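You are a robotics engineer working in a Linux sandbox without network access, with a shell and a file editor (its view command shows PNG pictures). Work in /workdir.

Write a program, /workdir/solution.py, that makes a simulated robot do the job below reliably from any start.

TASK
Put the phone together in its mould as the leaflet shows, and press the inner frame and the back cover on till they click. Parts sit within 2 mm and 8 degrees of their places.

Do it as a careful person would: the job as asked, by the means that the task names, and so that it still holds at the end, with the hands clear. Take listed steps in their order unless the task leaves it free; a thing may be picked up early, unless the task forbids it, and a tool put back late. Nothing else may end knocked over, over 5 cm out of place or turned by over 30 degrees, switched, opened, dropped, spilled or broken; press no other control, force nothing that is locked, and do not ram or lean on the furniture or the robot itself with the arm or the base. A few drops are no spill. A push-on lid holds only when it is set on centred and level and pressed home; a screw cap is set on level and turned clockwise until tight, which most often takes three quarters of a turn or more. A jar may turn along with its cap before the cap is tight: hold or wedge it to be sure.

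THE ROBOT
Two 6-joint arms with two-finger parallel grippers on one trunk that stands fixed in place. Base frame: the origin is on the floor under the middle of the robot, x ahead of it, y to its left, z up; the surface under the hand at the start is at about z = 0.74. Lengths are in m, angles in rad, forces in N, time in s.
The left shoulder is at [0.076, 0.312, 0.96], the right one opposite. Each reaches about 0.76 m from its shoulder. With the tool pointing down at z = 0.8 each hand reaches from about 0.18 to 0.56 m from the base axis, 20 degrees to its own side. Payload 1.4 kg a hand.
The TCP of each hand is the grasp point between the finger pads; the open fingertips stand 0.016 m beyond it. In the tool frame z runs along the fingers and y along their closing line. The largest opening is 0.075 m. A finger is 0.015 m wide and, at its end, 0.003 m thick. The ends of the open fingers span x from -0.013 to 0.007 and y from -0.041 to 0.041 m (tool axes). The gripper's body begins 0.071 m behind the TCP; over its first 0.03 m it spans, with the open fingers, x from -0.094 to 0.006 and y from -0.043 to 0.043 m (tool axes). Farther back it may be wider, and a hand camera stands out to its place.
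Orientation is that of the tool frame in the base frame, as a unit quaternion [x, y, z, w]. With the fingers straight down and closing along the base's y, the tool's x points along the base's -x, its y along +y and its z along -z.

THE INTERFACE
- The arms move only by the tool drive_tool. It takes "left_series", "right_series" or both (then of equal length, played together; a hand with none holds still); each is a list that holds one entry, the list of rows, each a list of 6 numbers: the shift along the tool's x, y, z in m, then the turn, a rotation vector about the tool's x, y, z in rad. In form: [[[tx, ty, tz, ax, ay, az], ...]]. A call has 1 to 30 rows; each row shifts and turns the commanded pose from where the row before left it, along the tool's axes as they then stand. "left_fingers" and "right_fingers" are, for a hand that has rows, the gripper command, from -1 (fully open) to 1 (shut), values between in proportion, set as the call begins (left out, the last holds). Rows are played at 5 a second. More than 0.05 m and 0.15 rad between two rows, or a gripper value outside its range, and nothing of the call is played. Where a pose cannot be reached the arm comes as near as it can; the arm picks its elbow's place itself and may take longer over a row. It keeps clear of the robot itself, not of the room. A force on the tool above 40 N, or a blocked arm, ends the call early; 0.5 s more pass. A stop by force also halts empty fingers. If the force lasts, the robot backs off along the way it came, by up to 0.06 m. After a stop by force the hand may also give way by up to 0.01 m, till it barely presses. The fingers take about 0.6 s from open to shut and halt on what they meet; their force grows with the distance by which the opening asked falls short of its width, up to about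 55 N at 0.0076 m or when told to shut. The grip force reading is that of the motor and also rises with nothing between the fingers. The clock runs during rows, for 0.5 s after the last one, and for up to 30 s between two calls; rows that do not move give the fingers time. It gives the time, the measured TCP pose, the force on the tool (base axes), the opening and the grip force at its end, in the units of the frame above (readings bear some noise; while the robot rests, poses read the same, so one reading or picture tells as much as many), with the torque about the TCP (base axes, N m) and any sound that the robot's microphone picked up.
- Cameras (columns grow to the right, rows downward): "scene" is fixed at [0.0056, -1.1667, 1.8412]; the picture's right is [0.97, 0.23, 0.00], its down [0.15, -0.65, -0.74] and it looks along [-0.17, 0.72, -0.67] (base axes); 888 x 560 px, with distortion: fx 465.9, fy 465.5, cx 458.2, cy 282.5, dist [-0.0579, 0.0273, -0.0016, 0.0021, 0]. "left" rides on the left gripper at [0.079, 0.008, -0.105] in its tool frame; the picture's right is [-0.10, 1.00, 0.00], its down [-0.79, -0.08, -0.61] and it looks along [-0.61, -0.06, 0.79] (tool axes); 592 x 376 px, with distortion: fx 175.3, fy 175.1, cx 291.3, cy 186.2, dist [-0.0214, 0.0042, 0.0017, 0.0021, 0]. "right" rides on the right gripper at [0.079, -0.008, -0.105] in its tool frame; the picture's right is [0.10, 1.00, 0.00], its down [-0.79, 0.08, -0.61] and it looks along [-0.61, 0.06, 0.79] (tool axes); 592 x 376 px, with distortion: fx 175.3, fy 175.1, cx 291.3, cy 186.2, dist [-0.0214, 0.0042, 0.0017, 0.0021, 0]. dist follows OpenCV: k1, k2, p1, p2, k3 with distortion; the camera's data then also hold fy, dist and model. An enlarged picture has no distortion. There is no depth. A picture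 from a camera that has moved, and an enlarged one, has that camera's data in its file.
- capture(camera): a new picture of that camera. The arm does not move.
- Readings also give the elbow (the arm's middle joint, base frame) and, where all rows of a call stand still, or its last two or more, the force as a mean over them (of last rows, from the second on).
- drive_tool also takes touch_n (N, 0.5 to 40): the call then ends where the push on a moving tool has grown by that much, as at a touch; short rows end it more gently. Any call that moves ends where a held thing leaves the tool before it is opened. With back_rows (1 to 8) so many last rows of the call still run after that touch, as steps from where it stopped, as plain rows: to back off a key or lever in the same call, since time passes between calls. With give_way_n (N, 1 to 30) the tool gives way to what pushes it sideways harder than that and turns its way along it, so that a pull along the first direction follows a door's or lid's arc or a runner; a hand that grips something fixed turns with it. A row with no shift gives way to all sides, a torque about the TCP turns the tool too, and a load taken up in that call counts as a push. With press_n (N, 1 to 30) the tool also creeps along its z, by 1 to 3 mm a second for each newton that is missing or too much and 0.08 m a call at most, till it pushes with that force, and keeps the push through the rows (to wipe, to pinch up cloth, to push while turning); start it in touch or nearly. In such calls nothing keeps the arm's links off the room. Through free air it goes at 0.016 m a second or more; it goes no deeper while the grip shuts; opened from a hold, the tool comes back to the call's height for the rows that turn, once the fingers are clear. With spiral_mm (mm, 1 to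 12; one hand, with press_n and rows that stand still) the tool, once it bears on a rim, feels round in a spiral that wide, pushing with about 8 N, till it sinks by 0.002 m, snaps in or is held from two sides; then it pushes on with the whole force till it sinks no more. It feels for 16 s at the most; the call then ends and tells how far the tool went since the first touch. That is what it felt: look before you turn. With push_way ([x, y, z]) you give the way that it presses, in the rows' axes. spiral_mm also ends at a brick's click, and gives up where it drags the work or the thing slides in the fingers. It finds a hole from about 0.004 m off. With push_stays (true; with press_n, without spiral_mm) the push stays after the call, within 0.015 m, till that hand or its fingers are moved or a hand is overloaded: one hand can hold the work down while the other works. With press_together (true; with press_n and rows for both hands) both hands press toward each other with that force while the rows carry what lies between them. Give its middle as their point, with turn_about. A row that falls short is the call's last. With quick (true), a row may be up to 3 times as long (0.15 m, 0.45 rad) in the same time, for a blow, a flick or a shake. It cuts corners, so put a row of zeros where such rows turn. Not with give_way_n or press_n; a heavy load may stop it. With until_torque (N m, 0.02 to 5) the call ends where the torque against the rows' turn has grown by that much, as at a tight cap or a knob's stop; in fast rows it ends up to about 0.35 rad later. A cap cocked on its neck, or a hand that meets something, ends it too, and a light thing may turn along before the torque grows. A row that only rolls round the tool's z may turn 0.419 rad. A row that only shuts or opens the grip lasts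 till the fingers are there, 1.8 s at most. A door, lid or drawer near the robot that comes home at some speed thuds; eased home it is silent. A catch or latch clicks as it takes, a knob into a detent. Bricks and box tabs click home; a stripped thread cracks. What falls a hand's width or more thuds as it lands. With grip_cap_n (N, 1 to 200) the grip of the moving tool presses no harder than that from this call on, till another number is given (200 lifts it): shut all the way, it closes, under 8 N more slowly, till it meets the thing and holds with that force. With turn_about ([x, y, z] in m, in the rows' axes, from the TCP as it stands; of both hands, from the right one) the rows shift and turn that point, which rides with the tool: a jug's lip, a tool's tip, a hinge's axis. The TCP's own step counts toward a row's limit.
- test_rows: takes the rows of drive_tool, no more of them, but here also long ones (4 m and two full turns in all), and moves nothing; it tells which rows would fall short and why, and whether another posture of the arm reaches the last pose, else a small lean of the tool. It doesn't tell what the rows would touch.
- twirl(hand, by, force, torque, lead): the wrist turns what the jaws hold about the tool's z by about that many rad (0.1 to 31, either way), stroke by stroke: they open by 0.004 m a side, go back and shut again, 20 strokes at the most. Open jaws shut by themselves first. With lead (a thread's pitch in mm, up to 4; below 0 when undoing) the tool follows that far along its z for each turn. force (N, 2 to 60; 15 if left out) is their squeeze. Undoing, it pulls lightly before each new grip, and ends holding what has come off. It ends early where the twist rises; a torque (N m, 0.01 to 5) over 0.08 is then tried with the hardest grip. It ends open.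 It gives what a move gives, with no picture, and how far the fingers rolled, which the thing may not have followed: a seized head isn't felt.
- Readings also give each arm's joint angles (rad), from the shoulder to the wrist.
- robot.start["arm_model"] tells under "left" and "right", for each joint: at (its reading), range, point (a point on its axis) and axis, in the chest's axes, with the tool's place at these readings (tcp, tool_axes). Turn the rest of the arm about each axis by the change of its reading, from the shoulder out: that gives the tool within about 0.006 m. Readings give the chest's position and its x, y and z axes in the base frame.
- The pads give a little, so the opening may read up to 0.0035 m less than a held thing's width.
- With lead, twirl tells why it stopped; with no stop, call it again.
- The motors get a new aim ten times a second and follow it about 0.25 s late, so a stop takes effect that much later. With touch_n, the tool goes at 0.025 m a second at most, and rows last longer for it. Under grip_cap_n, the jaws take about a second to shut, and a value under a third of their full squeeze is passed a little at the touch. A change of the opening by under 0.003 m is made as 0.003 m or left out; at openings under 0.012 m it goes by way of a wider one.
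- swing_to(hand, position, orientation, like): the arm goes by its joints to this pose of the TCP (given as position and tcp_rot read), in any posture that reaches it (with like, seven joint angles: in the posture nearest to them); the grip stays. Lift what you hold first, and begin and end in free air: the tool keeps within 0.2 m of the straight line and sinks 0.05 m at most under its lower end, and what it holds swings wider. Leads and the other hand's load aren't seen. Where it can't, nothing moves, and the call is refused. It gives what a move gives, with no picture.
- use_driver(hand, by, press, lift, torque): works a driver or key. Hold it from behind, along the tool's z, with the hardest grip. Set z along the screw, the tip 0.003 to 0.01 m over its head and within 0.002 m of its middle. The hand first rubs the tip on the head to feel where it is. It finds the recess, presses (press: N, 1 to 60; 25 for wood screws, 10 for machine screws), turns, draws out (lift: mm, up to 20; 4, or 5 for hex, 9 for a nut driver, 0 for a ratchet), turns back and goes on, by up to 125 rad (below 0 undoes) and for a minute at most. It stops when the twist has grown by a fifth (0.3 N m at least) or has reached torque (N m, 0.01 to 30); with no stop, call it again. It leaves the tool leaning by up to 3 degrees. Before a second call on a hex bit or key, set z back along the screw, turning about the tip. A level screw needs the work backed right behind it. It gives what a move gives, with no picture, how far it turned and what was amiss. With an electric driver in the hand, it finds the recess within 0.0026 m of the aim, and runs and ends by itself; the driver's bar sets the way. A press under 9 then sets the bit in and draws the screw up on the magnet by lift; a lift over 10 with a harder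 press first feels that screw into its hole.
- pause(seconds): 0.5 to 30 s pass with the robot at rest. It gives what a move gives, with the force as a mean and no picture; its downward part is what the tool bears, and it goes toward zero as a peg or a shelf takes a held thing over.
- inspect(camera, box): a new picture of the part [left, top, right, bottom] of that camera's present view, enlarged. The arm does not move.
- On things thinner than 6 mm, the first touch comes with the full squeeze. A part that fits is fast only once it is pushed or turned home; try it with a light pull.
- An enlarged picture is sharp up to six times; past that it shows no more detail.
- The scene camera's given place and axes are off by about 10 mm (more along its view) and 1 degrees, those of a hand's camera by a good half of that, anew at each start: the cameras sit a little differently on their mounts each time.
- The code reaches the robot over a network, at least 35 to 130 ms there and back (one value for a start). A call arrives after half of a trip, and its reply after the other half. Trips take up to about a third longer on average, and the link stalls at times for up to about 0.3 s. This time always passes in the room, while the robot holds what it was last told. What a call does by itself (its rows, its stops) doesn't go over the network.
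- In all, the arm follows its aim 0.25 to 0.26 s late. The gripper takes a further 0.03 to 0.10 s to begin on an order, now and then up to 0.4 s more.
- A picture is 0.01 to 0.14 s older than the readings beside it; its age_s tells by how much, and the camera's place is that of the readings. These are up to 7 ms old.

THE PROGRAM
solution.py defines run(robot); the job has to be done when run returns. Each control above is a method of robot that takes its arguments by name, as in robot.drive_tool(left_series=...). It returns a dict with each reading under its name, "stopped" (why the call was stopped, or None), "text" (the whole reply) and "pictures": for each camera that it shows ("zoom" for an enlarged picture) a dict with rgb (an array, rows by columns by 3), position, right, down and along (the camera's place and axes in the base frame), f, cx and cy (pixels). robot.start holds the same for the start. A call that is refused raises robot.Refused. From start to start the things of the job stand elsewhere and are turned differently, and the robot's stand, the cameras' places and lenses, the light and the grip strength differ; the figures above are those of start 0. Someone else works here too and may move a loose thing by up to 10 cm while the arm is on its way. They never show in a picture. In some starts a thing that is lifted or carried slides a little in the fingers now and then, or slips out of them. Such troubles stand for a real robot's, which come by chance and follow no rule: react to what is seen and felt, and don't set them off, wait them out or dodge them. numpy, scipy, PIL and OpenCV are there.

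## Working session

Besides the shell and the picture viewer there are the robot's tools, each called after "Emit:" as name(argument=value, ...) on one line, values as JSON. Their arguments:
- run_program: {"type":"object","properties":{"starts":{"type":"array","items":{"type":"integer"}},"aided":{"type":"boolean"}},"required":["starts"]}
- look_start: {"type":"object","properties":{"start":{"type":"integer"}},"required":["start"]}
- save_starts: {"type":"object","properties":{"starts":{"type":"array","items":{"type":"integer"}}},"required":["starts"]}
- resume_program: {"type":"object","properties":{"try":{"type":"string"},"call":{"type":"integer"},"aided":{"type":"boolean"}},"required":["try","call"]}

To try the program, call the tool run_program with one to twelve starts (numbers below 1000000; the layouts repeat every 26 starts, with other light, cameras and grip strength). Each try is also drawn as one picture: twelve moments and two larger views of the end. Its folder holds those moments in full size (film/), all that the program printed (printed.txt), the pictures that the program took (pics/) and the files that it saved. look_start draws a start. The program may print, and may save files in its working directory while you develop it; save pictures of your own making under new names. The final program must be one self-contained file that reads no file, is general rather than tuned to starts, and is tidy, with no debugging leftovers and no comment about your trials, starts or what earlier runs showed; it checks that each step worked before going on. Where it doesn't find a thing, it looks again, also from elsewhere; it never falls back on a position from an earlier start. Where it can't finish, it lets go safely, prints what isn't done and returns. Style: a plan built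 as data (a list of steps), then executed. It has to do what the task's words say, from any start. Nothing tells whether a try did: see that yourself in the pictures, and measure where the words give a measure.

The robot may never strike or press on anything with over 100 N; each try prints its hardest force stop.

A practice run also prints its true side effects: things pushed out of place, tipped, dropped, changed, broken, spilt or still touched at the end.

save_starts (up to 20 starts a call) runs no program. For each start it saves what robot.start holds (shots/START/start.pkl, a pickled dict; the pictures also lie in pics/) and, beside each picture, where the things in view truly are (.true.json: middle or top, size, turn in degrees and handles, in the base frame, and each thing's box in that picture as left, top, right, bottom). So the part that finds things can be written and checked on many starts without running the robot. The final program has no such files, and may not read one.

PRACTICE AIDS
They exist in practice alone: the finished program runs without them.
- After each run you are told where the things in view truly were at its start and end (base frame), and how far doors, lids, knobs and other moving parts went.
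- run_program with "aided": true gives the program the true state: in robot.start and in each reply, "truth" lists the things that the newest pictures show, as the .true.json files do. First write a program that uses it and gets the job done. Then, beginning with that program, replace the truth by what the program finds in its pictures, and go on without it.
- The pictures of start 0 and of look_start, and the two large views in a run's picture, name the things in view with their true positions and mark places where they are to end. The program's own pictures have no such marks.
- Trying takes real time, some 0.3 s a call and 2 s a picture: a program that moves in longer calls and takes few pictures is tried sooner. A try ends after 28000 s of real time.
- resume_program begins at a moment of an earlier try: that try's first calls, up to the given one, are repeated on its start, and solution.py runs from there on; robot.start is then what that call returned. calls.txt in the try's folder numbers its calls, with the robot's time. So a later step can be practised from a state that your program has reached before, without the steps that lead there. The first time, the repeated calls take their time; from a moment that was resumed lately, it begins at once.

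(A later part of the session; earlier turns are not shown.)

Emit:
run_program(starts=[391,393,395,397,399,401,403,405,407,409,411,413])

```text
start 391: the program ran to its end; ended at 1049 s after 655 calls; force stops 0; side effects: none; picture: runs/098_start391/film.png
truly, at the start (base frame, m): green logic board middle [0.388, -0.115, 0.752], turned -87.0 degrees; yellow charging board middle [0.388, 0.175, 0.752], turned -94.0 degrees; large rear camera middle [0.448, -0.105, 0.753], turned -84.0 degrees; small rear camera middle [0.448, -0.165, 0.753], turned -92.0 degrees; tiny selfie camera middle [0.403, -0.17, 0.752], turned -87.0 degrees; earpiece middle [0.363, -0.17, 0.752], turned -94.0 degrees; loudspeaker middle [0.388, 0.235, 0.752], turned -84.0 degrees; slim battery middle [0.551, 0.035, 0.752], turned -87.0 degrees; dark blue inner frame middle [0.548, 0.183, 0.752], turned -90.0 degrees; orange back cover middle [0.548, -0.113, 0.752], turned -90.0 degrees; stripped phone chassis middle [0.443, 0.035, 0.755], turned -90.0 degrees; aluminium phone mould middle [0.443, 0.035, 0.753], turned -90.0 degrees; blue parts mat middle [0.463, 0.035, 0.745], turned -90.0 degrees
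truly, at the end (base frame, m): green logic board middle [0.433, -0.01, 0.757], turned -90.0 degrees; yellow charging board middle [0.46, 0.093, 0.758], turned -90.0 degrees; large rear camera middle [0.464, -0.029, 0.758], turned -90.0 degrees; small rear camera middle [0.465, -0.01, 0.758], turned -90.0 degrees; tiny selfie camera middle [0.44, -0.033, 0.758], turned -90.0 degrees; loudspeaker middle [0.422, 0.093, 0.758], turned -90.0 degrees; slim battery middle [0.444, 0.043, 0.758], turned -90.0 degrees; dark blue inner frame middle [0.443, 0.034, 0.759], turned -90.0 degrees; orange back cover middle [0.443, 0.034, 0.763], turned -90.0 degrees
The phone is put together.

start 393: the program ran to its end; ended at 994 s after 692 calls; force stops 0; side effects: none; picture: runs/098_start393/film.png
truly, at the start (base frame, m): green logic board middle [0.497, 0.193, 0.752], turned -42.0 degrees; yellow charging board middle [0.292, 0.398, 0.752], turned -49.0 degrees; large rear camera middle [0.532, 0.243, 0.753], turned -39.0 degrees; earpiece middle [0.518, 0.136, 0.752], turned -49.0 degrees; loudspeaker middle [0.25, 0.441, 0.752], turned -39.0 degrees; slim battery middle [0.506, 0.414, 0.752], turned -42.0 degrees; dark blue inner frame middle [0.4, 0.517, 0.752], turned -45.0 degrees; orange back cover middle [0.609, 0.308, 0.752], turned -45.0 degrees; stripped phone chassis middle [0.43, 0.338, 0.755], turned -45.0 degrees; aluminium phone mould middle [0.43, 0.338, 0.753], turned -45.0 degrees; blue parts mat middle [0.444, 0.352, 0.745], turned -45.0 degrees
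truly, at the end (base frame, m): yellow charging board middle [0.4, 0.391, 0.758], turned -45.0 degrees; large rear camera middle [0.49, 0.308, 0.758], turned -45.0 degrees; loudspeaker middle [0.374, 0.364, 0.758], turned -45.0 degrees; slim battery middle [0.425, 0.343, 0.758], turned -45.0 degrees; dark blue inner frame middle [0.43, 0.338, 0.759], turned -45.0 degrees; orange back cover middle [0.43, 0.338, 0.763], turned -45.0 degrees; stripped phone chassis middle [0.43, 0.338, 0.755], turned -45.0 degrees; aluminium phone mould middle [0.43, 0.338, 0.753], turned -45.0 degrees; blue parts mat middle [0.444, 0.352, 0.745], turned -45.0 degrees
The phone is put together.

start 395: the program ran to its end; ended at 821 s after 579 calls; force stops 0; side effects: none; picture: runs/098_start395/film.png
truly, at the start (base frame, m): green logic board middle [0.338, -0.165, 0.752], turned -87.0 degrees; yellow charging board middle [0.338, 0.125, 0.752], turned -94.0 degrees; large rear camera middle [0.398, -0.155, 0.753], turned -84.0 degrees; small rear camera middle [0.398, -0.215, 0.753], turned -92.0 degrees; tiny selfie camera middle [0.353, -0.22, 0.752], turned -87.0 degrees; earpiece middle [0.313, -0.22, 0.752], turned -94.0 degrees; loudspeaker middle [0.338, 0.185, 0.752], turned -84.0 degrees; vibration motor middle [0.398, 0.125, 0.752], turned -92.0 degrees; slim battery middle [0.501, -0.015, 0.752], turned -87.0 degrees; dark blue inner frame middle [0.498, 0.133, 0.752], turned -90.0 degrees; orange back cover middle [0.498, -0.163, 0.752], turned -90.0 degrees; stripped phone chassis middle [0.393, -0.015, 0.755], turned -90.0 degrees; aluminium phone mould middle [0.393, -0.015, 0.753], turned -90.0 degrees; blue parts mat middle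 [0.413, -0.015, 0.745], turned -90.0 degrees; phone leaflet middle [0.673, 0.044, 0.873], turned -91.0 degrees
truly, at the end (base frame, m): green logic board middle [0.382, -0.061, 0.757], turned -90.0 degrees; yellow charging board middle [0.409, 0.044, 0.758], turned -90.0 degrees; large rear camera middle [0.414, -0.079, 0.758], turned -91.0 degrees; small rear camera middle [0.414, -0.06, 0.758], turned -90.0 degrees; loudspeaker middle [0.371, 0.043, 0.758], turned -90.0 degrees; vibration motor middle [0.388, 0.044, 0.757], turned -91.0 degrees; slim battery middle [0.393, -0.007, 0.758], turned -90.0 degrees; dark blue inner frame middle [0.393, -0.015, 0.759], turned -90.0 degrees; orange back cover middle [0.393, -0.015, 0.763], turned -90.0 degrees; red phone middle [0.601, -0.66, 0.807], turned -90.0 degrees
The phone is put together.

start 397: the program ran to its end; ended at 811 s after 570 calls; force stops 0; side effects: none; picture: runs/098_start397/film.png
truly, at the start (base frame, m): green logic board middle [0.388, -0.015, 0.752], turned -87.0 degrees; yellow charging board middle [0.388, 0.275, 0.752], turned -94.0 degrees; large rear camera middle [0.448, -0.005, 0.753], turned -84.0 degrees; small rear camera middle [0.448, -0.065, 0.753], turned -92.0 degrees; earpiece middle [0.363, -0.07, 0.752], turned -94.0 degrees; loudspeaker middle [0.388, 0.335, 0.752], turned -84.0 degrees; slim battery middle [0.551, 0.135, 0.752], turned -87.0 degrees; dark blue inner frame middle [0.548, 0.283, 0.752], turned -90.0 degrees; orange back cover middle [0.548, -0.013, 0.752], turned -90.0 degrees; stripped phone chassis middle [0.443, 0.135, 0.755], turned -90.0 degrees; aluminium phone mould middle [0.443, 0.135, 0.753], turned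 -90.0 degrees; blue parts mat middle [0.463, 0.135, 0.745], turned -90.0 degrees
truly, at the end (base frame, m): green logic board middle [0.432, 0.091, 0.757], turned -90.0 degrees; yellow charging board middle [0.46, 0.194, 0.758], turned -90.0 degrees; large rear camera middle [0.465, 0.072, 0.758], turned -90.0 degrees; small rear camera middle [0.464, 0.09, 0.758], turned -90.0 degrees; earpiece middle [0.422, 0.068, 0.757], turned -90.0 degrees; loudspeaker middle [0.422, 0.194, 0.758], turned -90.0 degrees; slim battery middle [0.443, 0.144, 0.758], turned -90.0 degrees; dark blue inner frame middle [0.443, 0.136, 0.759], turned -90.0 degrees; orange back cover middle [0.443, 0.136, 0.763], turned -90.0 degrees; stripped phone chassis middle [0.443, 0.136, 0.755], turned -90.0 degrees; aluminium phone mould middle [0.443, 0.135, 0.753], turned -90.0 degrees; blue parts mat middle [0.463, 0.135, 0.745], turned -90.0 degrees; red phone middle [0.651, -0.51, 0.807], turned -90.0 degrees
Trouble: the motor has slipped
The phone is put together.

start 399: the program ran to its end; ended at 1086 s after 659 calls; force stops 0; side effects: none; picture: runs/098_start399/film.png
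truly, at the start (base frame, m): green logic board middle [0.438, -0.165, 0.752], turned -87.0 degrees; yellow charging board middle [0.438, 0.125, 0.752], turned -94.0 degrees; large rear camera middle [0.498, -0.155, 0.753], turned -84.0 degrees; small rear camera middle [0.498, -0.215, 0.753], turned -92.0 degrees; earpiece middle [0.413, -0.22, 0.752], turned -94.0 degrees; loudspeaker middle [0.438, 0.185, 0.752], turned -84.0 degrees; slim battery middle [0.601, -0.015, 0.752], turned -87.0 degrees; dark blue inner frame middle [0.598, 0.133, 0.752], turned -90.0 degrees; orange back cover middle [0.598, -0.163, 0.752], turned -90.0 degrees; stripped phone chassis middle [0.493, -0.015, 0.755], turned -90.0 degrees; aluminium phone mould middle [0.493, -0.015, 0.753], turned -90.0 degrees; blue parts mat middle [0.513, -0.015, 0.745], turned -90.0 degrees
truly, at the end (base frame, m): green logic board middle [0.483, -0.06, 0.757], turned -90.0 degrees; yellow charging board middle [0.51, 0.043, 0.758], turned -90.0 degrees; large rear camera middle [0.514, -0.079, 0.758], turned -90.0 degrees; small rear camera middle [0.515, -0.06, 0.758], turned -89.0 degrees; earpiece middle [0.473, -0.083, 0.757], turned -90.0 degrees; loudspeaker middle [0.472, 0.043, 0.758], turned -90.0 degrees; slim battery middle [0.494, -0.007, 0.758], turned -90.0 degrees; dark blue inner frame middle [0.494, -0.015, 0.759], turned -90.0 degrees; orange back cover middle [0.494, -0.015, 0.763], turned -90.0 degrees
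The phone is put together.

start 401: the program ran to its end; ended at 1129 s after 717 calls; force stops 0; side effects: none; picture: runs/098_start401/film.png
truly, at the start (base frame, m): green logic board middle [0.388, -0.115, 0.752], turned -87.0 degrees; yellow charging board middle [0.388, 0.175, 0.752], turned -94.0 degrees; large rear camera middle [0.448, -0.105, 0.753], turned -84.0 degrees; small rear camera middle [0.448, -0.165, 0.753], turned -92.0 degrees; earpiece middle [0.363, -0.17, 0.752], turned -94.0 degrees; loudspeaker middle [0.388, 0.235, 0.752], turned -84.0 degrees; slim battery middle [0.551, 0.035, 0.752], turned -87.0 degrees; dark blue inner frame middle [0.548, 0.183, 0.752], turned -90.0 degrees; orange back cover middle [0.548, -0.113, 0.752], turned -90.0 degrees; stripped phone chassis middle [0.443, 0.035, 0.755], turned -90.0 degrees; aluminium phone mould middle [0.443, 0.035, 0.753], turned -90.0 degrees; blue parts mat middle [0.463, 0.035, 0.745], turned -90.0 degrees
truly, at the end (base frame, m): green logic board middle [0.433, -0.009, 0.757], turned -90.0 degrees; yellow charging board middle [0.46, 0.095, 0.758], turned -90.0 degrees; large rear camera middle [0.464, -0.027, 0.758], turned -90.0 degrees; small rear camera middle [0.464, -0.009, 0.758], turned -89.0 degrees; earpiece middle [0.423, -0.032, 0.757], turned -90.0 degrees; loudspeaker middle [0.422, 0.095, 0.758], turned -90.0 degrees; slim battery middle [0.444, 0.044, 0.758], turned -90.0 degrees; dark blue inner frame middle [0.443, 0.036, 0.759], turned -90.0 degrees; orange back cover middle [0.443, 0.036, 0.763], turned -90.0 degrees
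Trouble: the fingers have a poor hold on the inner frame
The phone is put together.

start 403: the program ran to its end; ended at 1132 s after 714 calls; force stops 0; side effects: none; picture: runs/098_start403/film.png
truly, at the start (base frame, m): green logic board middle [0.388, -0.115, 0.752], turned -87.0 degrees; yellow charging board middle [0.388, 0.175, 0.752], turned -94.0 degrees; large rear camera middle [0.448, -0.105, 0.753], turned -84.0 degrees; small rear camera middle [0.448, -0.165, 0.753], turned -92.0 degrees; earpiece middle [0.363, -0.17, 0.752], turned -94.0 degrees; loudspeaker middle [0.388, 0.235, 0.752], turned -84.0 degrees; slim battery middle [0.551, 0.035, 0.752], turned -87.0 degrees; dark blue inner frame middle [0.548, 0.183, 0.752], turned -90.0 degrees; orange back cover middle [0.548, -0.113, 0.752], turned -90.0 degrees
truly, at the end (base frame, m): green logic board middle [0.432, -0.011, 0.757], turned -90.0 degrees; yellow charging board middle [0.46, 0.093, 0.758], turned -90.0 degrees; large rear camera middle [0.464, -0.029, 0.758], turned -90.0 degrees; small rear camera middle [0.464, -0.011, 0.758], turned -90.0 degrees; earpiece middle [0.422, -0.033, 0.757], turned -90.0 degrees; loudspeaker middle [0.422, 0.093, 0.758], turned -90.0 degrees; slim battery middle [0.443, 0.043, 0.758], turned -90.0 degrees; dark blue inner frame middle [0.443, 0.034, 0.759], turned -90.0 degrees; orange back cover middle [0.443, 0.034, 0.763], turned -90.0 degrees
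The phone is put together.

start 405: the program ran to its end; ended at 975 s after 623 calls; force stops 0; side effects: none; picture: runs/098_start405/film.png
truly, at the start (base frame, m): green logic board middle [0.438, -0.115, 0.752], turned -87.0 degrees; yellow charging board middle [0.438, 0.175, 0.752], turned -94.0 degrees; large rear camera middle [0.498, -0.105, 0.753], turned -84.0 degrees; small rear camera middle [0.498, -0.165, 0.753], turned -92.0 degrees; earpiece middle [0.413, -0.17, 0.752], turned -94.0 degrees; loudspeaker middle [0.438, 0.235, 0.752], turned -84.0 degrees; slim battery middle [0.601, 0.035, 0.752], turned -87.0 degrees; dark blue inner frame middle [0.598, 0.183, 0.752], turned -90.0 degrees; orange back cover middle [0.598, -0.113, 0.752], turned -90.0 degrees
truly, at the end (base frame, m): green logic board middle [0.482, -0.01, 0.757], turned -90.0 degrees; yellow charging board middle [0.509, 0.094, 0.758], turned -90.0 degrees; large rear camera middle [0.514, -0.028, 0.758], turned -90.0 degrees; small rear camera middle [0.514, -0.01, 0.758], turned -90.0 degrees; earpiece middle [0.472, -0.032, 0.757], turned -91.0 degrees; loudspeaker middle [0.471, 0.094, 0.758], turned -90.0 degrees; slim battery middle [0.493, 0.043, 0.758], turned -90.0 degrees; dark blue inner frame middle [0.493, 0.035, 0.759], turned -90.0 degrees; orange back cover middle [0.493, 0.035, 0.763], turned -90.0 degrees
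The phone is put together.

start 407: the program ran to its end; ended at 1230 s after 953 calls; force stops 0; side effects: none; picture: runs/098_start407/film.png
truly, at the start (base frame, m): green logic board middle [0.388, -0.165, 0.752], turned -87.0 degrees; yellow charging board middle [0.388, 0.125, 0.752], turned -94.0 degrees; large rear camera middle [0.448, -0.155, 0.753], turned -84.0 degrees; small rear camera middle [0.448, -0.215, 0.753], turned -92.0 degrees; tiny selfie camera middle [0.403, -0.22, 0.752], turned -87.0 degrees; earpiece middle [0.363, -0.22, 0.752], turned -94.0 degrees; loudspeaker middle [0.388, 0.185, 0.752], turned -84.0 degrees; vibration motor middle [0.448, 0.125, 0.752], turned -92.0 degrees; slim battery middle [0.551, -0.015, 0.752], turned -87.0 degrees; dark blue inner frame middle [0.548, 0.133, 0.752], turned -90.0 degrees; orange back cover middle [0.548, -0.163, 0.752], turned -90.0 degrees; stripped phone chassis middle [0.443, -0.015, 0.755], turned -90.0 degrees; aluminium phone mould middle [0.443, -0.015, 0.753], turned -90.0 degrees; blue parts mat middle [0.463, -0.015, 0.745], turned -90.0 degrees
truly, at the end (base frame, m): green logic board middle [0.432, -0.06, 0.757], turned -90.0 degrees; yellow charging board middle [0.46, 0.044, 0.758], turned -90.0 degrees; large rear camera middle [0.464, -0.079, 0.758], turned -90.0 degrees; small rear camera middle [0.464, -0.06, 0.758], turned -90.0 degrees; tiny selfie camera middle [0.403, -0.22, 0.752], turned -87.0 degrees; earpiece middle [0.422, -0.085, 0.76], turned -91.0 degrees; loudspeaker middle [0.388, 0.185, 0.752], turned -84.0 degrees; slim battery middle [0.551, -0.015, 0.752], turned -87.0 degrees; dark blue inner frame middle [0.548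, 0.133, 0.752], turned -90.0 degrees; orange back cover middle [0.548, -0.163, 0.752], turned -90.0 degrees
Trouble: the earpiece does not lie in its place
Trouble: there is no way to take the earpiece
Trouble: the earpiece is not where it was
Trouble: the earpiece was not found lying face up
Trouble: the earpiece was not found lying face up
Trouble: the earpiece was not found lying face up
Trouble: the earpiece was not found lying face up
Trouble: the earpiece was not found lying face up
Trouble: the earpiece was not found lying face up
Not done: lay the earpiece in; lay the selfie camera in; lay the motor in; lay the loudspeaker in; lay the battery in; check the parts at the camera end; check the other parts; nudge the loudspeaker clear of the frame's corner; lay the inner frame on; press the inner frame on; lay the back cover on; press the back cover on; take the hands away

start 409: the program ran to its end; ended at 1234 s after 787 calls; force stops 0; side effects: none; picture: runs/098_start409/film.png
truly, at the start (base frame, m): green logic board middle [0.438, -0.015, 0.752], turned -87.0 degrees; yellow charging board middle [0.438, 0.275, 0.752], turned -94.0 degrees; large rear camera middle [0.498, -0.005, 0.753], turned -84.0 degrees; small rear camera middle [0.498, -0.065, 0.753], turned -92.0 degrees; earpiece middle [0.413, -0.07, 0.752], turned -94.0 degrees; loudspeaker middle [0.438, 0.335, 0.752], turned -84.0 degrees; slim battery middle [0.601, 0.135, 0.752], turned -87.0 degrees; dark blue inner frame middle [0.598, 0.283, 0.752], turned -90.0 degrees; orange back cover middle [0.598, -0.013, 0.752], turned -90.0 degrees; stripped phone chassis middle [0.493, 0.135, 0.755], turned -90.0 degrees; aluminium phone mould middle [0.493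, 0.135, 0.753], turned -90.0 degrees; blue parts mat middle [0.513, 0.135, 0.745], turned -90.0 degrees
truly, at the end (base frame, m): green logic board middle [0.481, 0.09, 0.757], turned -90.0 degrees; yellow charging board middle [0.509, 0.194, 0.758], turned -90.0 degrees; large rear camera middle [0.513, 0.071, 0.758], turned -90.0 degrees; small rear camera middle [0.513, 0.09, 0.758], turned -90.0 degrees; earpiece middle [0.472, 0.067, 0.757], turned -90.0 degrees; loudspeaker middle [0.471, 0.194, 0.758], turned -90.0 degrees; slim battery middle [0.492, 0.143, 0.758], turned -90.0 degrees; dark blue inner frame middle [0.493, 0.135, 0.759], turned -90.0 degrees; orange back cover middle [0.493, 0.135, 0.763], turned -90.0 degrees; stripped phone chassis middle [0.493, 0.135, 0.755], turned -90.0 degrees; aluminium phone mould middle [0.493, 0.135, 0.753], turned -90.0 degrees
Trouble: the back cover does not lie in its place
The phone is put together.

start 411: the program ran to its end; ended at 1025 s after 644 calls; force stops 0; side effects: none; picture: runs/098_start411/film.png
truly, at the start (base frame, m): green logic board middle [0.388, -0.065, 0.752], turned -87.0 degrees; yellow charging board middle [0.388, 0.225, 0.752], turned -94.0 degrees; large rear camera middle [0.448, -0.055, 0.753], turned -84.0 degrees; small rear camera middle [0.448, -0.115, 0.753], turned -92.0 degrees; earpiece middle [0.363, -0.12, 0.752], turned -94.0 degrees; loudspeaker middle [0.388, 0.285, 0.752], turned -84.0 degrees; slim battery middle [0.551, 0.085, 0.752], turned -87.0 degrees; dark blue inner frame middle [0.548, 0.233, 0.752], turned -90.0 degrees; orange back cover middle [0.548, -0.063, 0.752], turned -90.0 degrees; stripped phone chassis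 middle [0.443, 0.085, 0.755], turned -90.0 degrees; aluminium phone mould middle [0.443, 0.085, 0.753], turned -90.0 degrees; blue parts mat middle [0.463, 0.085, 0.745], turned -90.0 degrees; red phone middle [0.651, -0.56, 0.807], turned -90.0 degrees
truly, at the end (base frame, m): green logic board middle [0.432, 0.04, 0.757], turned -90.0 degrees; yellow charging board middle [0.46, 0.144, 0.758], turned -90.0 degrees; large rear camera middle [0.464, 0.021, 0.758], turned -90.0 degrees; small rear camera middle [0.464, 0.039, 0.758], turned -91.0 degrees; earpiece middle [0.422, 0.017, 0.757], turned -90.0 degrees; loudspeaker middle [0.422, 0.143, 0.758], turned -90.0 degrees; slim battery middle [0.443, 0.092, 0.758], turned -90.0 degrees; dark blue inner frame middle [0.443, 0.085, 0.759], turned -90.0 degrees; orange back cover middle [0.443, 0.085, 0.763], turned -90.0 degrees
The phone is put together.

start 413: the program ran to its end; ended at 833 s after 582 calls; force stops 0; side effects: none; picture: runs/098_start413/film.png
truly, at the start (base frame, m): green logic board middle [0.497, 0.193, 0.752], turned -42.0 degrees; yellow charging board middle [0.292, 0.398, 0.752], turned -49.0 degrees; large rear camera middle [0.532, 0.243, 0.753], turned -39.0 degrees; small rear camera middle [0.575, 0.2, 0.753], turned -47.0 degrees; earpiece middle [0.518, 0.136, 0.752], turned -49.0 degrees; loudspeaker middle [0.25, 0.441, 0.752], turned -39.0 degrees; vibration motor middle [0.334, 0.441, 0.752], turned -47.0 degrees; slim battery middle [0.506, 0.414, 0.752], turned -42.0 degrees; dark blue inner frame middle [0.4, 0.517, 0.752], turned -45.0 degrees; orange back cover middle [0.609, 0.308, 0.752], turned -45.0 degrees; stripped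 phone chassis middle [0.43, 0.338, 0.755], turned -45.0 degrees; aluminium phone mould middle [0.43, 0.338, 0.753], turned -45.0 degrees; blue parts mat middle [0.444, 0.352, 0.745], turned -45.0 degrees
truly, at the end (base frame, m): green logic board middle [0.455, 0.298, 0.757], turned -45.0 degrees; yellow charging board middle [0.4, 0.391, 0.758], turned -45.0 degrees; large rear camera middle [0.49, 0.308, 0.758], turned -45.0 degrees; loudspeaker middle [0.374, 0.364, 0.758], turned -45.0 degrees; vibration motor middle [0.385, 0.376, 0.757], turned -48.0 degrees; slim battery middle [0.425, 0.343, 0.758], turned -45.0 degrees; dark blue inner frame middle [0.43, 0.338, 0.759], turned -45.0 degrees; orange back cover middle [0.43, 0.338, 0.763], turned -45.0 degrees; stripped phone chassis middle [0.43, 0.338, 0.755], turned -45.0 degrees; aluminium phone mould middle [0.43, 0.338, 0.753], turned -45.0 degrees; blue parts mat middle [0.444, 0.352, 0.745], turned -45.0 degrees
The phone is put together.
```

```bash
cd /workdir && cp solution.py solution_098.py && cp -r src src_098 && cat runs/098_start407/printed.txt | head -30 && ls runs/098_start407/pics | wc -l && grep -n "" runs/098_start407/calls.txt | cut -c1-170 | sed -n 225,420p
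```

```text
Trouble: the earpiece does not lie in its place
Trouble: there is no way to take the earpiece
Trouble: the earpiece is not where it was
Trouble: the earpiece was not found lying face up
Trouble: the earpiece was not found lying face up
Trouble: the earpiece was not found lying face up
Trouble: the earpiece was not found lying face up
Trouble: the earpiece was not found lying face up
Trouble: the earpiece was not found lying face up
Not done: lay the earpiece in; lay the selfie camera in; lay the motor in; lay the loudspeaker in; lay the battery in; check the parts at the camera end; check the other parts; nudge the loudspeaker clear of the frame's corner; lay the inner frame on; press the inner frame on; lay the back cover on; press the back cover on; take the hands away
1178
225:225 334.6 s drive_tool
226:226 334.7 s inspect
227:227 334.8 s inspect
228:228 337.9 s drive_tool
229:229 340.6 s drive_tool
230:230 340.7 s inspect
231:231 340.8 s inspect
232:232 343.0 s drive_tool
233:233 343.8 s swing_to
234:234 346.5 s drive_tool
235:235 346.6 s inspect
236:236 346.7 s inspect
237:237 349.8 s drive_tool
238:238 349.9 s inspect
239:239 350.0 s inspect
240:240 353.2 s drive_tool
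241:241 356.0 s drive_tool
242:242 358.8 s drive_tool
243:243 361.6 s drive_tool
244:244 364.4 s drive_tool
245:245 367.2 s drive_tool
246:246 369.9 s drive_tool
247:247 372.7 s drive_tool
248:248 375.5 s drive_tool
249:249 375.6 s inspect
250:250 375.7 s inspect
251:251 378.9 s drive_tool
252:252 381.9 s drive_tool
253:253 384.7 s drive_tool
254:254 384.8 s inspect
255:255 384.8 s inspect
256:256 386.3 s drive_tool
257:257 388.5 s drive_tool
258:258 389.7 s drive_tool
259:259 389.7 s inspect
260:260 389.8 s inspect
261:261 392.6 s drive_tool
262:262 392.6 s inspect
263:263 392.7 s inspect
264:264 395.8 s drive_tool
265:265 397.3 s drive_tool
266:266 397.4 s inspect
267:267 399.2 s drive_tool
268:268 400.0 s swing_to
269:269 402.8 s drive_tool
270:270 402.8 s inspect
271:271 406.0 s drive_tool
272:272 406.0 s inspect
273:273 407.7 s drive_tool
274:274 409.5 s drive_tool
275:275 411.3 s drive_tool
276:276 413.0 s drive_tool
277:277 414.8 s drive_tool
278:278 417.2 s drive_tool
279:279 419.2 s drive_tool
280:280 419.3 s inspect
281:281 419.4 s inspect
282:282 422.6 s drive_tool
283:283 422.6 s inspect
284:284 422.7 s inspect
285:285 425.7 s drive_tool
286:286 426.8 s drive_tool
287:287 426.9 s inspect
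288:288 428.7 s drive_tool
289:289 429.4 s swing_to
290:290 432.2 s drive_tool
291:291 432.3 s inspect
292:292 435.4 s drive_tool
293:293 435.5 s inspect
294:294 437.6 s drive_tool
295:295 439.3 s drive_tool
296:296 441.1 s drive_tool
297:297 442.9 s drive_tool
298:298 444.6 s drive_tool
299:299 447.1 s drive_tool
300:300 448.4 s drive_tool
301:301 448.5 s inspect
302:302 448.6 s inspect
303:303 451.7 s drive_tool
304:304 451.7 s inspect
305:305 451.8 s inspect
306:306 455.7 s drive_tool
307:307 455.8 s inspect
308:308 455.8 s inspect
309:309 455.9 s inspect
310:310 456.0 s inspect
311:311 456.1 s inspect
312:312 461.8 s drive_tool
313:313 461.9 s inspect
314:314 461.9 s inspect
315:315 464.8 s drive_tool
316:316 464.9 s inspect
317:317 465.0 s inspect
318:318 467.7 s drive_tool
319:319 467.7 s inspect
320:320 467.8 s inspect
321:321 470.7 s drive_tool
322:322 470.8 s inspect
323:323 470.9 s inspect
324:324 475.1 s drive_tool
325:325 476.5 s drive_tool
326:326 476.6 s inspect
327:327 478.3 s drive_tool
328:328 479.1 s swing_to
329:329 481.9 s drive_tool
330:330 481.9 s inspect
331:331 485.1 s drive_tool
332:332 485.2 s inspect
333:333 487.1 s drive_tool
334:334 488.8 s drive_tool
335:335 490.6 s drive_tool
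336:336 492.4 s drive_tool
337:337 494.1 s drive_tool
338:338 496.6 s drive_tool
339:339 497.8 s drive_tool
340:340 497.9 s inspect
341:341 497.9 s inspect
342:342 501.0 s drive_tool
343:343 501.1 s inspect
344:344 501.2 s inspect
345:345 504.2 s drive_tool
346:346 505.4 s drive_tool
347:347 505.4 s inspect
348:348 507.2 s drive_tool
349:349 508.0 s swing_to
350:350 510.7 s drive_tool
351:351 510.8 s inspect
352:352 513.9 s drive_tool
353:353 516.7 s drive_tool
354:354 519.5 s drive_tool
355:355 522.2 s drive_tool
356:356 522.3 s inspect
357:357 524.2 s drive_tool
358:358 526.0 s drive_tool
359:359 527.8 s drive_tool
360:360 529.5 s drive_tool
361:361 531.3 s drive_tool
362:362 533.8 s drive_tool
363:363 534.9 s drive_tool
364:364 535.0 s inspect
365:365 535.1 s inspect
366:366 538.1 s drive_tool
367:367 538.2 s inspect
368:368 538.2 s inspect
369:369 542.0 s drive_tool
370:370 542.1 s inspect
371:371 542.1 s inspect
372:372 542.2 s inspect
373:373 542.3 s inspect
374:374 542.4 s inspect
375:375 547.7 s drive_tool
376:376 547.8 s inspect
377:377 547.9 s inspect
378:378 548.4 s inspect
379:379 548.4 s inspect
380:380 551.9 s drive_tool
381:381 552.0 s inspect
382:382 552.1 s inspect
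383:383 552.2 s inspect
384:384 552.2 s inspect
385:385 552.3 s inspect
386:386 557.1 s drive_tool
387:387 561.5 s drive_tool
388:388 561.5 s inspect
389:389 561.6 s inspect
390:390 561.7 s inspect
391:391 561.8 s inspect
392:392 561.8 s inspect
393:393 565.4 s drive_tool
394:394 569.6 s drive_tool
395:395 569.7 s inspect
396:396 569.8 s inspect
397:397 569.8 s inspect
398:398 569.9 s inspect
399:399 570.0 s inspect
400:400 576.9 s drive_tool
401:401 577.0 s inspect
402:402 577.0 s inspect
403:403 579.6 s drive_tool
404:404 579.7 s inspect
405:405 579.8 s inspect
406:406 582.2 s drive_tool
407:407 582.3 s inspect
408:408 582.4 s inspect
409:409 584.9 s drive_tool
410:410 589.7 s drive_tool
411:411 593.3 s drive_tool
412:412 593.4 s inspect
413:413 593.4 s inspect
414:414 593.5 s inspect
415:415 593.6 s inspect
416:416 593.6 s inspect
417:417 597.2 s drive_tool
418:418 597.3 s inspect
419:419 597.5 s inspect
420:420 597.6 s inspect
```

View /workdir/runs/098_start407/film.png

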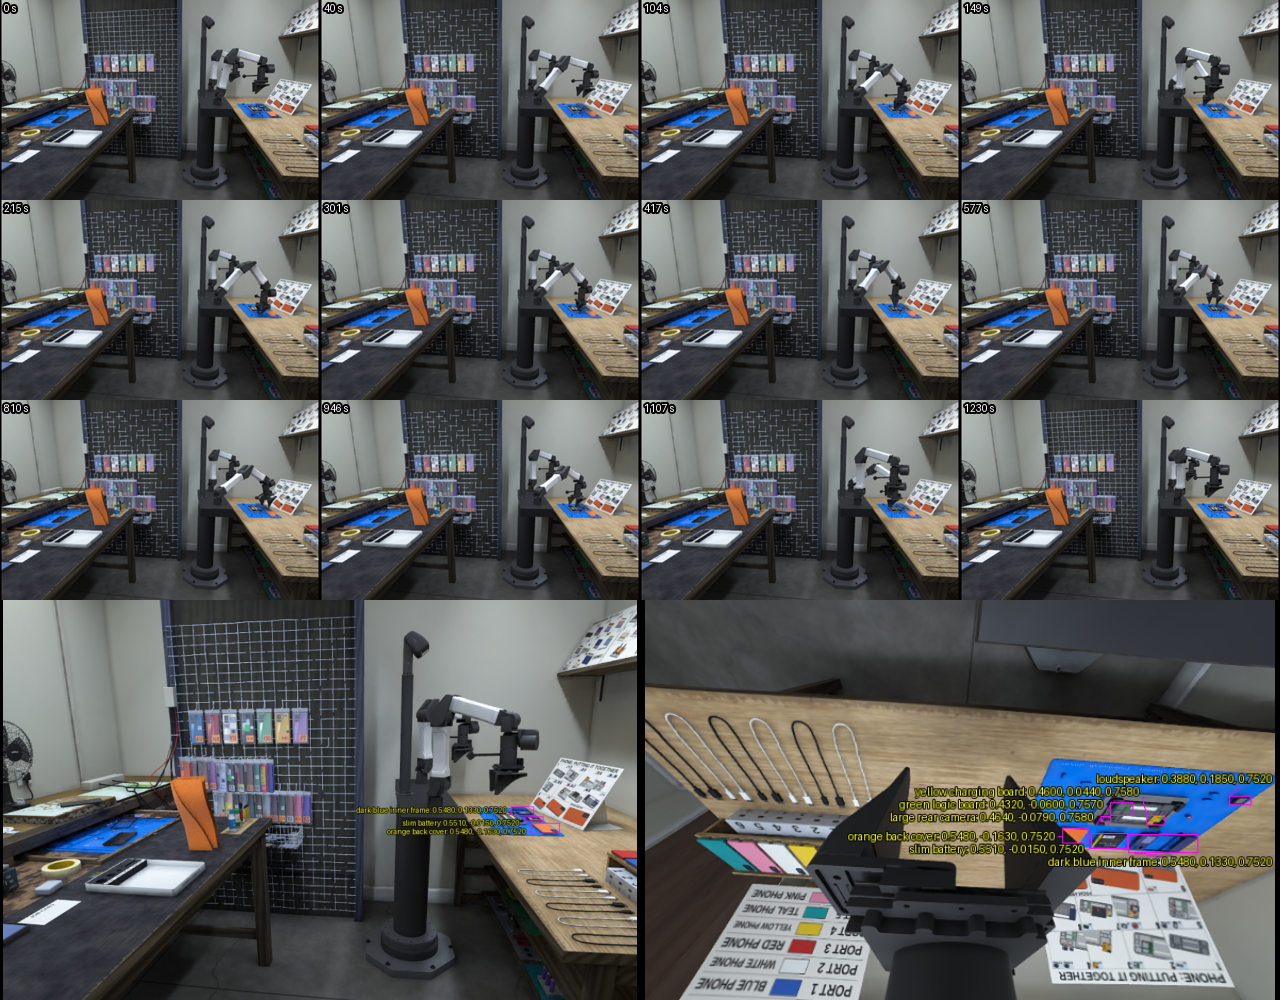

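```bash
cd /workdir && cat src/60_job.py
```

```text
# ---------------------------------------------------------------- handling the parts

@dataclass
class Grip:
    """In a part's frame: spot, level between the fingertips with y across the jaws, and the tool's pose there."""
    spot: np.ndarray
    tool: np.ndarray
    width: float
    depth: float
    cost: float
    arm: Arm = None


def leaning(pitch, roll=0.0, width=0.0):
    """A tool pose over the origin that leans forward and aside, with the higher fingertip level with it."""
    return (pose((8 * np.sin(pitch), 0, FRONT * np.sin(pitch) - width / 2 * abs(np.sin(roll))), (roll, 0, 0))
            @ pose(turn=(0, -pitch, 0)) @ pose((0, 0, TIP)) @ DOWN)


def lean_cost(degrees):
    return 0.06 * degrees + 0.004 * degrees ** 2


def grips(part):
    """All ways of taking a part, each with how awkward it is."""
    for (rank, (x, y, *size, low, top)), quarter in itertools.product(enumerate(part.holds), range(4)):
        length, width = size[quarter % 2], size[1 - quarter % 2]
        if width > WIDEST - 4.5 or rank and quarter % 2 == 0:
            continue
        for pitch, roll in itertools.product(range(0, 37, 3), (0, -2, 2, -4, 4) if width > 50 else (0,)):
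            lean = leaning(pitch * DEG, roll * DEG, width)
            height = low if rank else low - (FRONT - FACE) * np.sin(pitch * DEG)
            for share in np.arange(-4, 6 if 20 < length < 30 and pitch < 15 else 5) / 10:
                spot = flat(x, y, height, quarter * np.pi / 2) @ pose((share * length, 0, 0))
                cost = lean_cost(pitch) + 0.5 * abs(roll) + 6 * abs(share) + (width > 69) + 4 * rank
                yield Grip(spot, spot @ lean, width, top - low, cost)


class Hands(Bench):
    """Carries out the steps. Each goes on from wherever an earlier attempt at it has left things."""
    SPARE = 4.0    # the least by which the fingers open wider than a part that they go for

    # -- choosing a grip

    def lying(self, part):
        """The pose of a loose part, without a tilt that is too slight to be sure of."""
        T = self.poses[part]
        return levelled(T, T[2, 3]) if lies_flat(part, T) else T

    def lift_at_part(self, part, grip, spare, solids):
        points = finger_points(grip.width, min(grip.width + spare, WIDEST))
        return lift_over(carry(self.lying(part) @ grip.tool, points), solids, 0.5, 0.35)

    def lift_at_goal(self, part, tool, width):
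        """How far above a tool pose the fingers can let a part go. They keep clear of the other parts all the way,
        but may come up against the mould once the part is free."""
        return max(lift_over(carry(tool, finger_points(width, min(width + spare, WIDEST))), solids, 0.6, 0.3)
                   for spare, solids in ((2.5, self.obstacles(part)), (part.spare, GROUND + self.part_solids(part))))

    def choose_grip(self, part, goal):
        """The least awkward way to take a part and bring it to a pose."""
        options, solids = [], self.obstacles(part)
        for grip in grips(part):
            lift = self.lift_at_part(part, grip, self.SPARE, solids)
            if grip.depth - lift > 0.7:
                grip.spot, grip.tool = raised(grip.spot, lift), raised(grip.tool, lift)
                grip.cost += 4 * lift + max(self.lift_at_goal(part, goal @ grip.tool, grip.width), part.hover)
                options.append(grip)
        best = Grip(None, None, 0, 0, np.inf)
        for grip, arm in itertools.product(sorted(options, key=lambda grip: grip.cost), self.arms):
            cost = grip.cost + 0.3 * (arm is not self.active)
            for T, weight, bend in ((self.lying(part), 0.6, 1.15 if part.small else 0.85), (goal, 1, 0.85)):
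                if cost + 2 < best.cost:
                    cost += weight * arm.strain(raised(T @ grip.tool, 12), bend)
                else:
                    cost = np.inf
            if cost < best.cost:
                best = replace(grip, cost=cost, arm=arm)
        if not best.arm:
            self.loose.remove(part)
            raise Trouble(f"there is no way to take the {part.name}")
        return best

    # -- taking and putting

    def home_in(self, aim, points, tolerance, look, openings=()):
        """Hops till a look bears out that points lie within tolerance of where they belong. aim() gives the pose that
        is wanted for their frame, and how that frame rides with the tool. Of two openings, the wide one is for
        the hops and the narrow one for the end; it is set here because moving the fingers may jolt the arm."""
        arm = self.active

        def miss():
            goal, riding = aim()
            return (np.abs(carry(inv(goal) @ arm.tool @ riding, points) - points) / tolerance).max()

        def wanted(height):
            goal, riding = aim()
            return raised(goal, height) @ inv(riding)
        arm.go(wanted(8), step=7)
        arm.take_aim()
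        arm.hop(wanted(4))
        look()
        for count in range(48):
            arm.hop(wanted(0))
            limit = 1 + count / 70
            if miss() < limit or count % 10 == 9:
                look()
                if miss() > 1.25 * limit:
                    continue
                if openings:
                    arm.fingers(min(openings))
                if miss() < 1.5 * limit:
                    return
                arm.fingers(max(openings))
        raise Trouble("the hand did not come to rest where it should")

    def pick(self, part, goal):
        """Takes a part gently, and squeezes a larger one harder only once its hold is seen to be good."""
        grip, solids = self.choose_grip(part, goal), self.obstacles(part)
        arm, tips = self.use(grip.arm), inv(grip.tool) @ grip.spot
        self.travel(self.at_transit(self.lying(part) @ grip.tool))
        spare = next((s for s in (20, 14, 10, 7) if self.lift_at_part(part, grip, s + 3, solids) < 0.1), self.SPARE)
        openings = np.minimum(grip.width + np.array([spare, self.SPARE if part.small else spare]), WIDEST).tolist()
        arm.fingers(max(openings))
        self.look(target=part, reach=5)
        self.home_in(lambda: (self.lying(part) @ grip.spot, tips), area(-3, 3, -grip.width / 2, grip.width / 2, 0, 2),
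                     (1.1 + grip.width / 50, 0.8 + grip.width / 100, 0.5), lambda: self.look(target=part), openings)
        T, before = self.lying(part), arm.tip
        self.loose.remove(part)
        self.stands.setdefault(part, T)
        for force in (6,) if part.small else (6, min(max(part.size) / 2, 25)):
            arm.grip(force)
            if abs(arm.opening + 1 - grip.width) > 1.5:
                raise Trouble(f"the fingers did not shut on the {part.name}")
            self.suppose_gripped(part, T, grip, arm.tip - before)
            sight = self.look(target=part)
            too_high = (inv(self.poses[part] @ grip.spot) @ arm.tool @ tips)[2, 3]
            if not part.small and not -2.2 < too_high < grip.depth - 1:
                raise Trouble(f"the fingers have a poor hold on the {part.name}")
        self.held, self.taken_at, self.grip, self.in_hand = part, T, grip, inv(arm.tool) @ self.poses[part]
        self.held_view = self.view_of_held(sight).T

    def suppose_gripped(self, part, T, grip, move):
        """Where a part is once the jaws have shut. They centre it and may flick it up and tilt it, but they hardly
        shift it along their pads. It may or may not have gone along with a move that the hand made meanwhile."""
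        span = min(part.size[:2])
        rise, tilt = min(8 / span, 0.7), min(1 / span, 0.08) if lies_flat(part, T) else 0.08
        axes = np.kron(np.eye(2), grip.spot[:3, :3])
        doubt = axes @ covariance([0.25, 1, 1.7 * rise, tilt, tilt, 0.03 if part.symmetry else 0]) @ axes.T
        along, middle = np.r_[move @ T[:3, :3] / 2, 0, 0, 0], np.eye(6)
        middle[0, 4], middle[1, 3] = -part.size[2] / 2, part.size[2] / 2
        self.belief.put(part, pose(move / 2 + (0, 0, rise)) @ T, middle @ doubt @ middle.T + np.outer(along, along))

    def view_of_held(self, sight):
        """How the held part seems to have slid and turned about the fingertips."""
        tips = pose((0, 0, TIP))
        model, T = self.held.marks.moved(inv(tips) @ self.in_hand), self.active.tool @ tips
        found = sight.seek(model, T, [1.2, 0.05, 1.2, 0.002, 0.03, 0.002], 0.8)
        return replace(found, T=inv(T) @ found.T)

    def see_held(self):
        """Takes bearings, and keeps track of the part in the fingers."""
        tips = pose((0, 0, TIP))
        sight = self.look(carry(self.active.tool @ self.in_hand, self.held.box(4)))
        found = self.view_of_held(sight)
        if found.share < 0.45 or not self.holding():
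            raise Trouble(f"the {self.held.name} has slipped")
        change = found.T @ inv(self.held_view)
        doubt = 2 * found.doubt + covariance([0.1, 0.1, 0.1, 0.005, 0.005, 0.005])
        if twist(change) @ np.linalg.solve(doubt, twist(change)) > 16:
            self.in_hand = tips @ change @ inv(tips) @ self.in_hand
            self.held_view = self.view_of_held(sight).T

    def holding(self):
        return abs(self.active.opening + 1 - self.grip.width) < 2

    def righted(self):
        """The held part's pose in the tool's frame. A small one counts as untilted, as it rights itself when let go."""
        tilt = twist(self.grip.tool @ self.in_hand)[3:] * (1, 1, 0)
        return self.in_hand @ about(np.eye(4), (0, 0, self.held.size[2] / 2), -tilt.clip(-0.15, 0.15) * self.held.small)

    def set_down(self, target, hover, tolerance):
        """Lets the held part go as low over the pose target() as the fingers allow, but no lower than hover."""
        def aim():
            lift = self.lift_at_goal(self.held, target() @ inv(self.righted()), self.grip.width)
            return raised(target(), max(lift, hover) + 0.3), self.righted()
        self.travel(self.at_transit(target() @ inv(self.righted())))
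        self.see_held()
        self.home_in(aim, self.held.box()[:4], tolerance, self.see_held)
        self.let_go(self.held.spare)

    def place(self, part):
        self.set_down(lambda: self.seat(part), part.hover, (0.8, 0.8, 1.3) if part.proud else (0.45, 0.45, 1.0))
        self.fitted.add(part)

    def let_go(self, spare):
        self.poses[self.held], self.held = self.active.tool @ self.in_hand, None
        self.active.fingers(min(np.ceil(self.grip.width + spare), WIDEST))

    def put_down(self, T):
        self.set_down(lambda: T, 0.7, (1, 1, 1.2))
        self.rise(self.active, TRANSIT)

    # -- seeing parts home

    def offset(self, part):
        """Measures a part in the mould: its pose relative to its seat."""
        self.suppose(part, raised(self.seat(part), part.proud), 1, 1,
                     min(2 / min(part.size[:2]), 0.15), min(1 / max(part.size), 0.06))
        self.examine(part, 3)
        return inv(self.seat(part)) @ self.poses[part]

    def bear_on(self, part, point, opening, forces, least_pitch):
        """Sets the fingertips on a point in the frame of a part's seat, and pushes with forces given in that frame."""
        options, guides = [], placed(GUIDES, self.mould)
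        turns, fingers = range(0, 360, 180 if opening else 90), finger_points(opening, opening)
        for arm, turn, pitch in itertools.product(self.arms, turns, range(least_pitch, 34, 3)):
            tool = flat(*point, turn * DEG) @ pose((FRONT - 8 * np.sin(pitch * DEG), 0, 0)) @ leaning(pitch * DEG)
            T = self.seat(part) @ tool
            cost = lean_cost(pitch) + arm.strain(raised(T, 12)) + 0.3 * (arm is not self.active)
            options.append((cost + 5 * lift_over(carry(T, fingers), guides, 0.8, 0.5), arm, tool))
        _, arm, tool = min(options, key=lambda option: option[0])
        self.use(arm)
        self.travel(self.at_transit(self.seat(part) @ tool))
        arm.fingers(opening)
        self.look()
        touch = inv(tool) @ pose(point)
        self.home_in(lambda: (self.seat(part) @ pose(np.add(point, (0, 0, 1.5))), touch),
                     area(0, 0, -opening / 2, opening / 2, 0, 2), (1, 0.8, 1.5), self.look)
        arm.go(raised(self.seat(part) @ tool, -1), step=1.5, free=False)
        arm.push(carry(self.seat(part), point), np.array(forces) @ self.mould[:3, :3].T)
        self.rise(arm, TRANSIT)

    def coax(self, part, offset):
        """With the shut fingers on its top, slides a part that rests on something toward its seat."""
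        way = unit(part.shy - offset[:2, 3])
        self.bear_on(part, carry(offset, part.top), 0, [(0, 0, -5), (*(4.5 * way), -6), (0, 0, -7), (0, 0, 1)], 9)

    def secure(self, part):
        """Makes sure that a part that was let go over its place lies in it."""
        for attempt in range(3):
            offset, corners = self.offset(part), part.box()[:4]
            moved = carry(offset, corners) - corners - (0, 0, part.proud)
            aside, above = np.abs(moved[:, :2]).max(), moved[:, 2].max()
            limits = np.array((1.5, 0.7 + 0.25 * self.setbacks) if part.proud else (1.1, 1.1)) * (1 + 0.12 * attempt)
            if ((aside, above) < limits).all():
                return
            if aside > 5 or attempt == 2:
                break
            self.coax(part, offset)
        self.fitted.remove(part)
        self.loose.add(part)
        raise (Setback if part is FRAME else Trouble)(f"the {part.name} does not lie in its place")

    def latched(self, lid):
        return sum(arm.clicks for arm in self.arms) > LIDS.index(lid)

    # -- the steps

    def do(self, step):
        if not self.stocked and not self.held:
            self.take_stock()
        self.find_mould()
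        step.action(self, *step.arguments)

    def lay(self, part):
        if part not in self.known_parts() and part is not self.held:
            self.find(part)
            if np.abs(carry(inv(self.seat(part)) @ self.poses[part], part.box()) - part.box()).max() < 4:
                self.loose.remove(part)
                self.fitted.add(part)
        if part in self.loose:
            self.pick(part, self.seat(part))
        if part is self.held:
            self.place(part)
        self.secure(part)

    def check(self, *parts):
        """Looks once more at parts that lie in the mould, and sees to those that no longer seem to be in place."""
        points = np.concatenate([carry(self.seat(part), part.box(3)) for part in parts])
        self.travel(self.viewpoint(self.use(self.nearest_arm(points.mean(0))), points.mean(0), 45))
        self.active.fingers(WIDEST)
        sight = self.look(points)
        for part in parts:
            doubt = [0.8, 0.8, 0.05, 0.005, 0.005, 0.02 if part.symmetry else 1e-4]
            found = sight.seek(part.marks, self.seat(part), doubt, 0.8)
            if part not in self.fitted or found.share < 0.55 or np.abs((found.T - self.seat(part))[:2, 3]).max() > 1.2:
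                self.lay(part)

    def nudge(self, part, way):
        """Slides a part within the play of its pocket."""
        way = unit(np.array(way))
        for attempt in range(3):
            offset = self.offset(part)
            if offset[:2, 3] @ way > 0.4 - 0.15 * attempt:
                return
            self.bear_on(part, carry(offset, part.top), 0, [(0, 0, -4), (*(4.5 * way), -5), (*(2 * way), 5)], 9)
        self.secure(part)

    def press(self, lid, opening):
        """Presses the frame or the cover on in its middle, with the fingers so far apart."""
        forces = [(0, 0, -force) for force in (16, 24, 30, 34, 0)]
        for attempt in range(3):
            if attempt or lid not in self.fitted:
                self.lay(lid)
            self.bear_on(lid, (0, 0, lid.size[2] + lid.proud), opening, forces, 0)
            if self.latched(lid):
                return
            if lid is COVER and not self.latched(FRAME):
                break
        raise Setback(f"the {lid.name} does not hold")

    def take_off(self, lid):
        """Takes the frame or the cover out of the mould, if it lies there."""
        for part in self.fitted.intersection(LIDS):
            if not self.latched(part):
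                self.suppose(part, raised(self.seat(part), part.proud), 1, 0.5, 0.01, 0.01)
                self.fitted.remove(part)
                self.loose.add(part)
        if lid not in self.loose and lid is not self.held:
            self.find(lid)
        if lid in self.loose and self.over_mould(self.poses[lid][:3, 3]):
            self.pick(lid, self.stands[lid])
        if lid is self.held:
            self.put_down(self.stands[lid])
            self.find(lid)

    def finish(self):
        self.park()
        if not self.latched(COVER):
            raise Setback("the phone has come open again")

    def recover(self, attempt):
        """Gets the active hand clear after trouble. It keeps a part that is still in its grip, but not for long."""
        arm = self.active
        if not arm or not arm.sighted:
            return
        if self.held and not self.holding():
            self.let_go(self.SPARE)
        if not self.held and arm.tip[2] < TRANSIT - 3 and arm.opening > 3:
            arm.fingers(min(arm.opening + 4, WIDEST))
        self.rise(arm, TRANSIT)
        if self.held and attempt % 3 == 2:
            self.put_down(self.taken_at)


# ---------------------------------------------------------------- the job

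@dataclass
class Step:
    text: str
    action: object
    arguments: tuple = ()
    unless: Part = FRAME    # the step is left out once this has latched


FILLING = [Step(f"lay the {part.name} in", Hands.lay, (part,)) for part in INNER_PARTS]
CLOSING = [
    Step("check the parts at the camera end", Hands.check, tuple(part for part in INNER_PARTS if part.place[0] > 0)),
    Step("check the other parts", Hands.check, tuple(part for part in INNER_PARTS if part.place[0] < 0)),
    Step("nudge the loudspeaker clear of the frame's corner", Hands.nudge, (LOUDSPEAKER, (1, 1))),
    Step("lay the inner frame on", Hands.lay, (FRAME,)),
    Step("press the inner frame on", Hands.press, (FRAME, 63.5)),
    Step("lay the back cover on", Hands.lay, (COVER,), COVER),
    Step("press the back cover on", Hands.press, (COVER, 0), COVER),
    Step("take the hands away", Hands.finish, (), None),
]
REOPENING = [Step(f"take the {lid.name} off again", Hands.take_off, (lid,), lid) for lid in (COVER, FRAME)]
ATTEMPTS, SETBACKS = 9, 4


def trouble_with(robot, action, *arguments):
    """Does something, and returns what went wrong with it, if anything."""
    try:
        action(*arguments)
    except (Trouble, robot.Refused, ValueError) as trouble:
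        print("Trouble:", trouble)
        return trouble
    return None


def execute(robot, hands, plan):
    """Works through a plan, and returns the steps that could not be done."""
    attempt = 0
    while plan and attempt < ATTEMPTS:
        step = plan[0]
        needed = not (step.unless and hands.latched(step.unless))
        trouble = trouble_with(robot, hands.do, step) if needed else None
        if trouble is None:
            plan, attempt = plan[1:], 0
        elif isinstance(trouble, Setback) and hands.setbacks < SETBACKS:
            plan, attempt = REOPENING + CLOSING, 0
            hands.setbacks += 1
        else:
            trouble_with(robot, hands.recover, attempt)
            attempt += 1
    return plan


def run(robot):
    hands = Hands(robot)
    for arm in hands.arms:
        hands.active = arm
        trouble_with(robot, hands.park)
    left = execute(robot, hands, FILLING + CLOSING)
    if hands.held and trouble_with(robot, hands.put_down, hands.taken_at) and hands.held:
        trouble_with(robot, hands.let_go, 8)
    trouble_with(robot, hands.park)
    print("Not done: " + "; ".join(step.text for step in left) if left else "The phone is put together.")
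```

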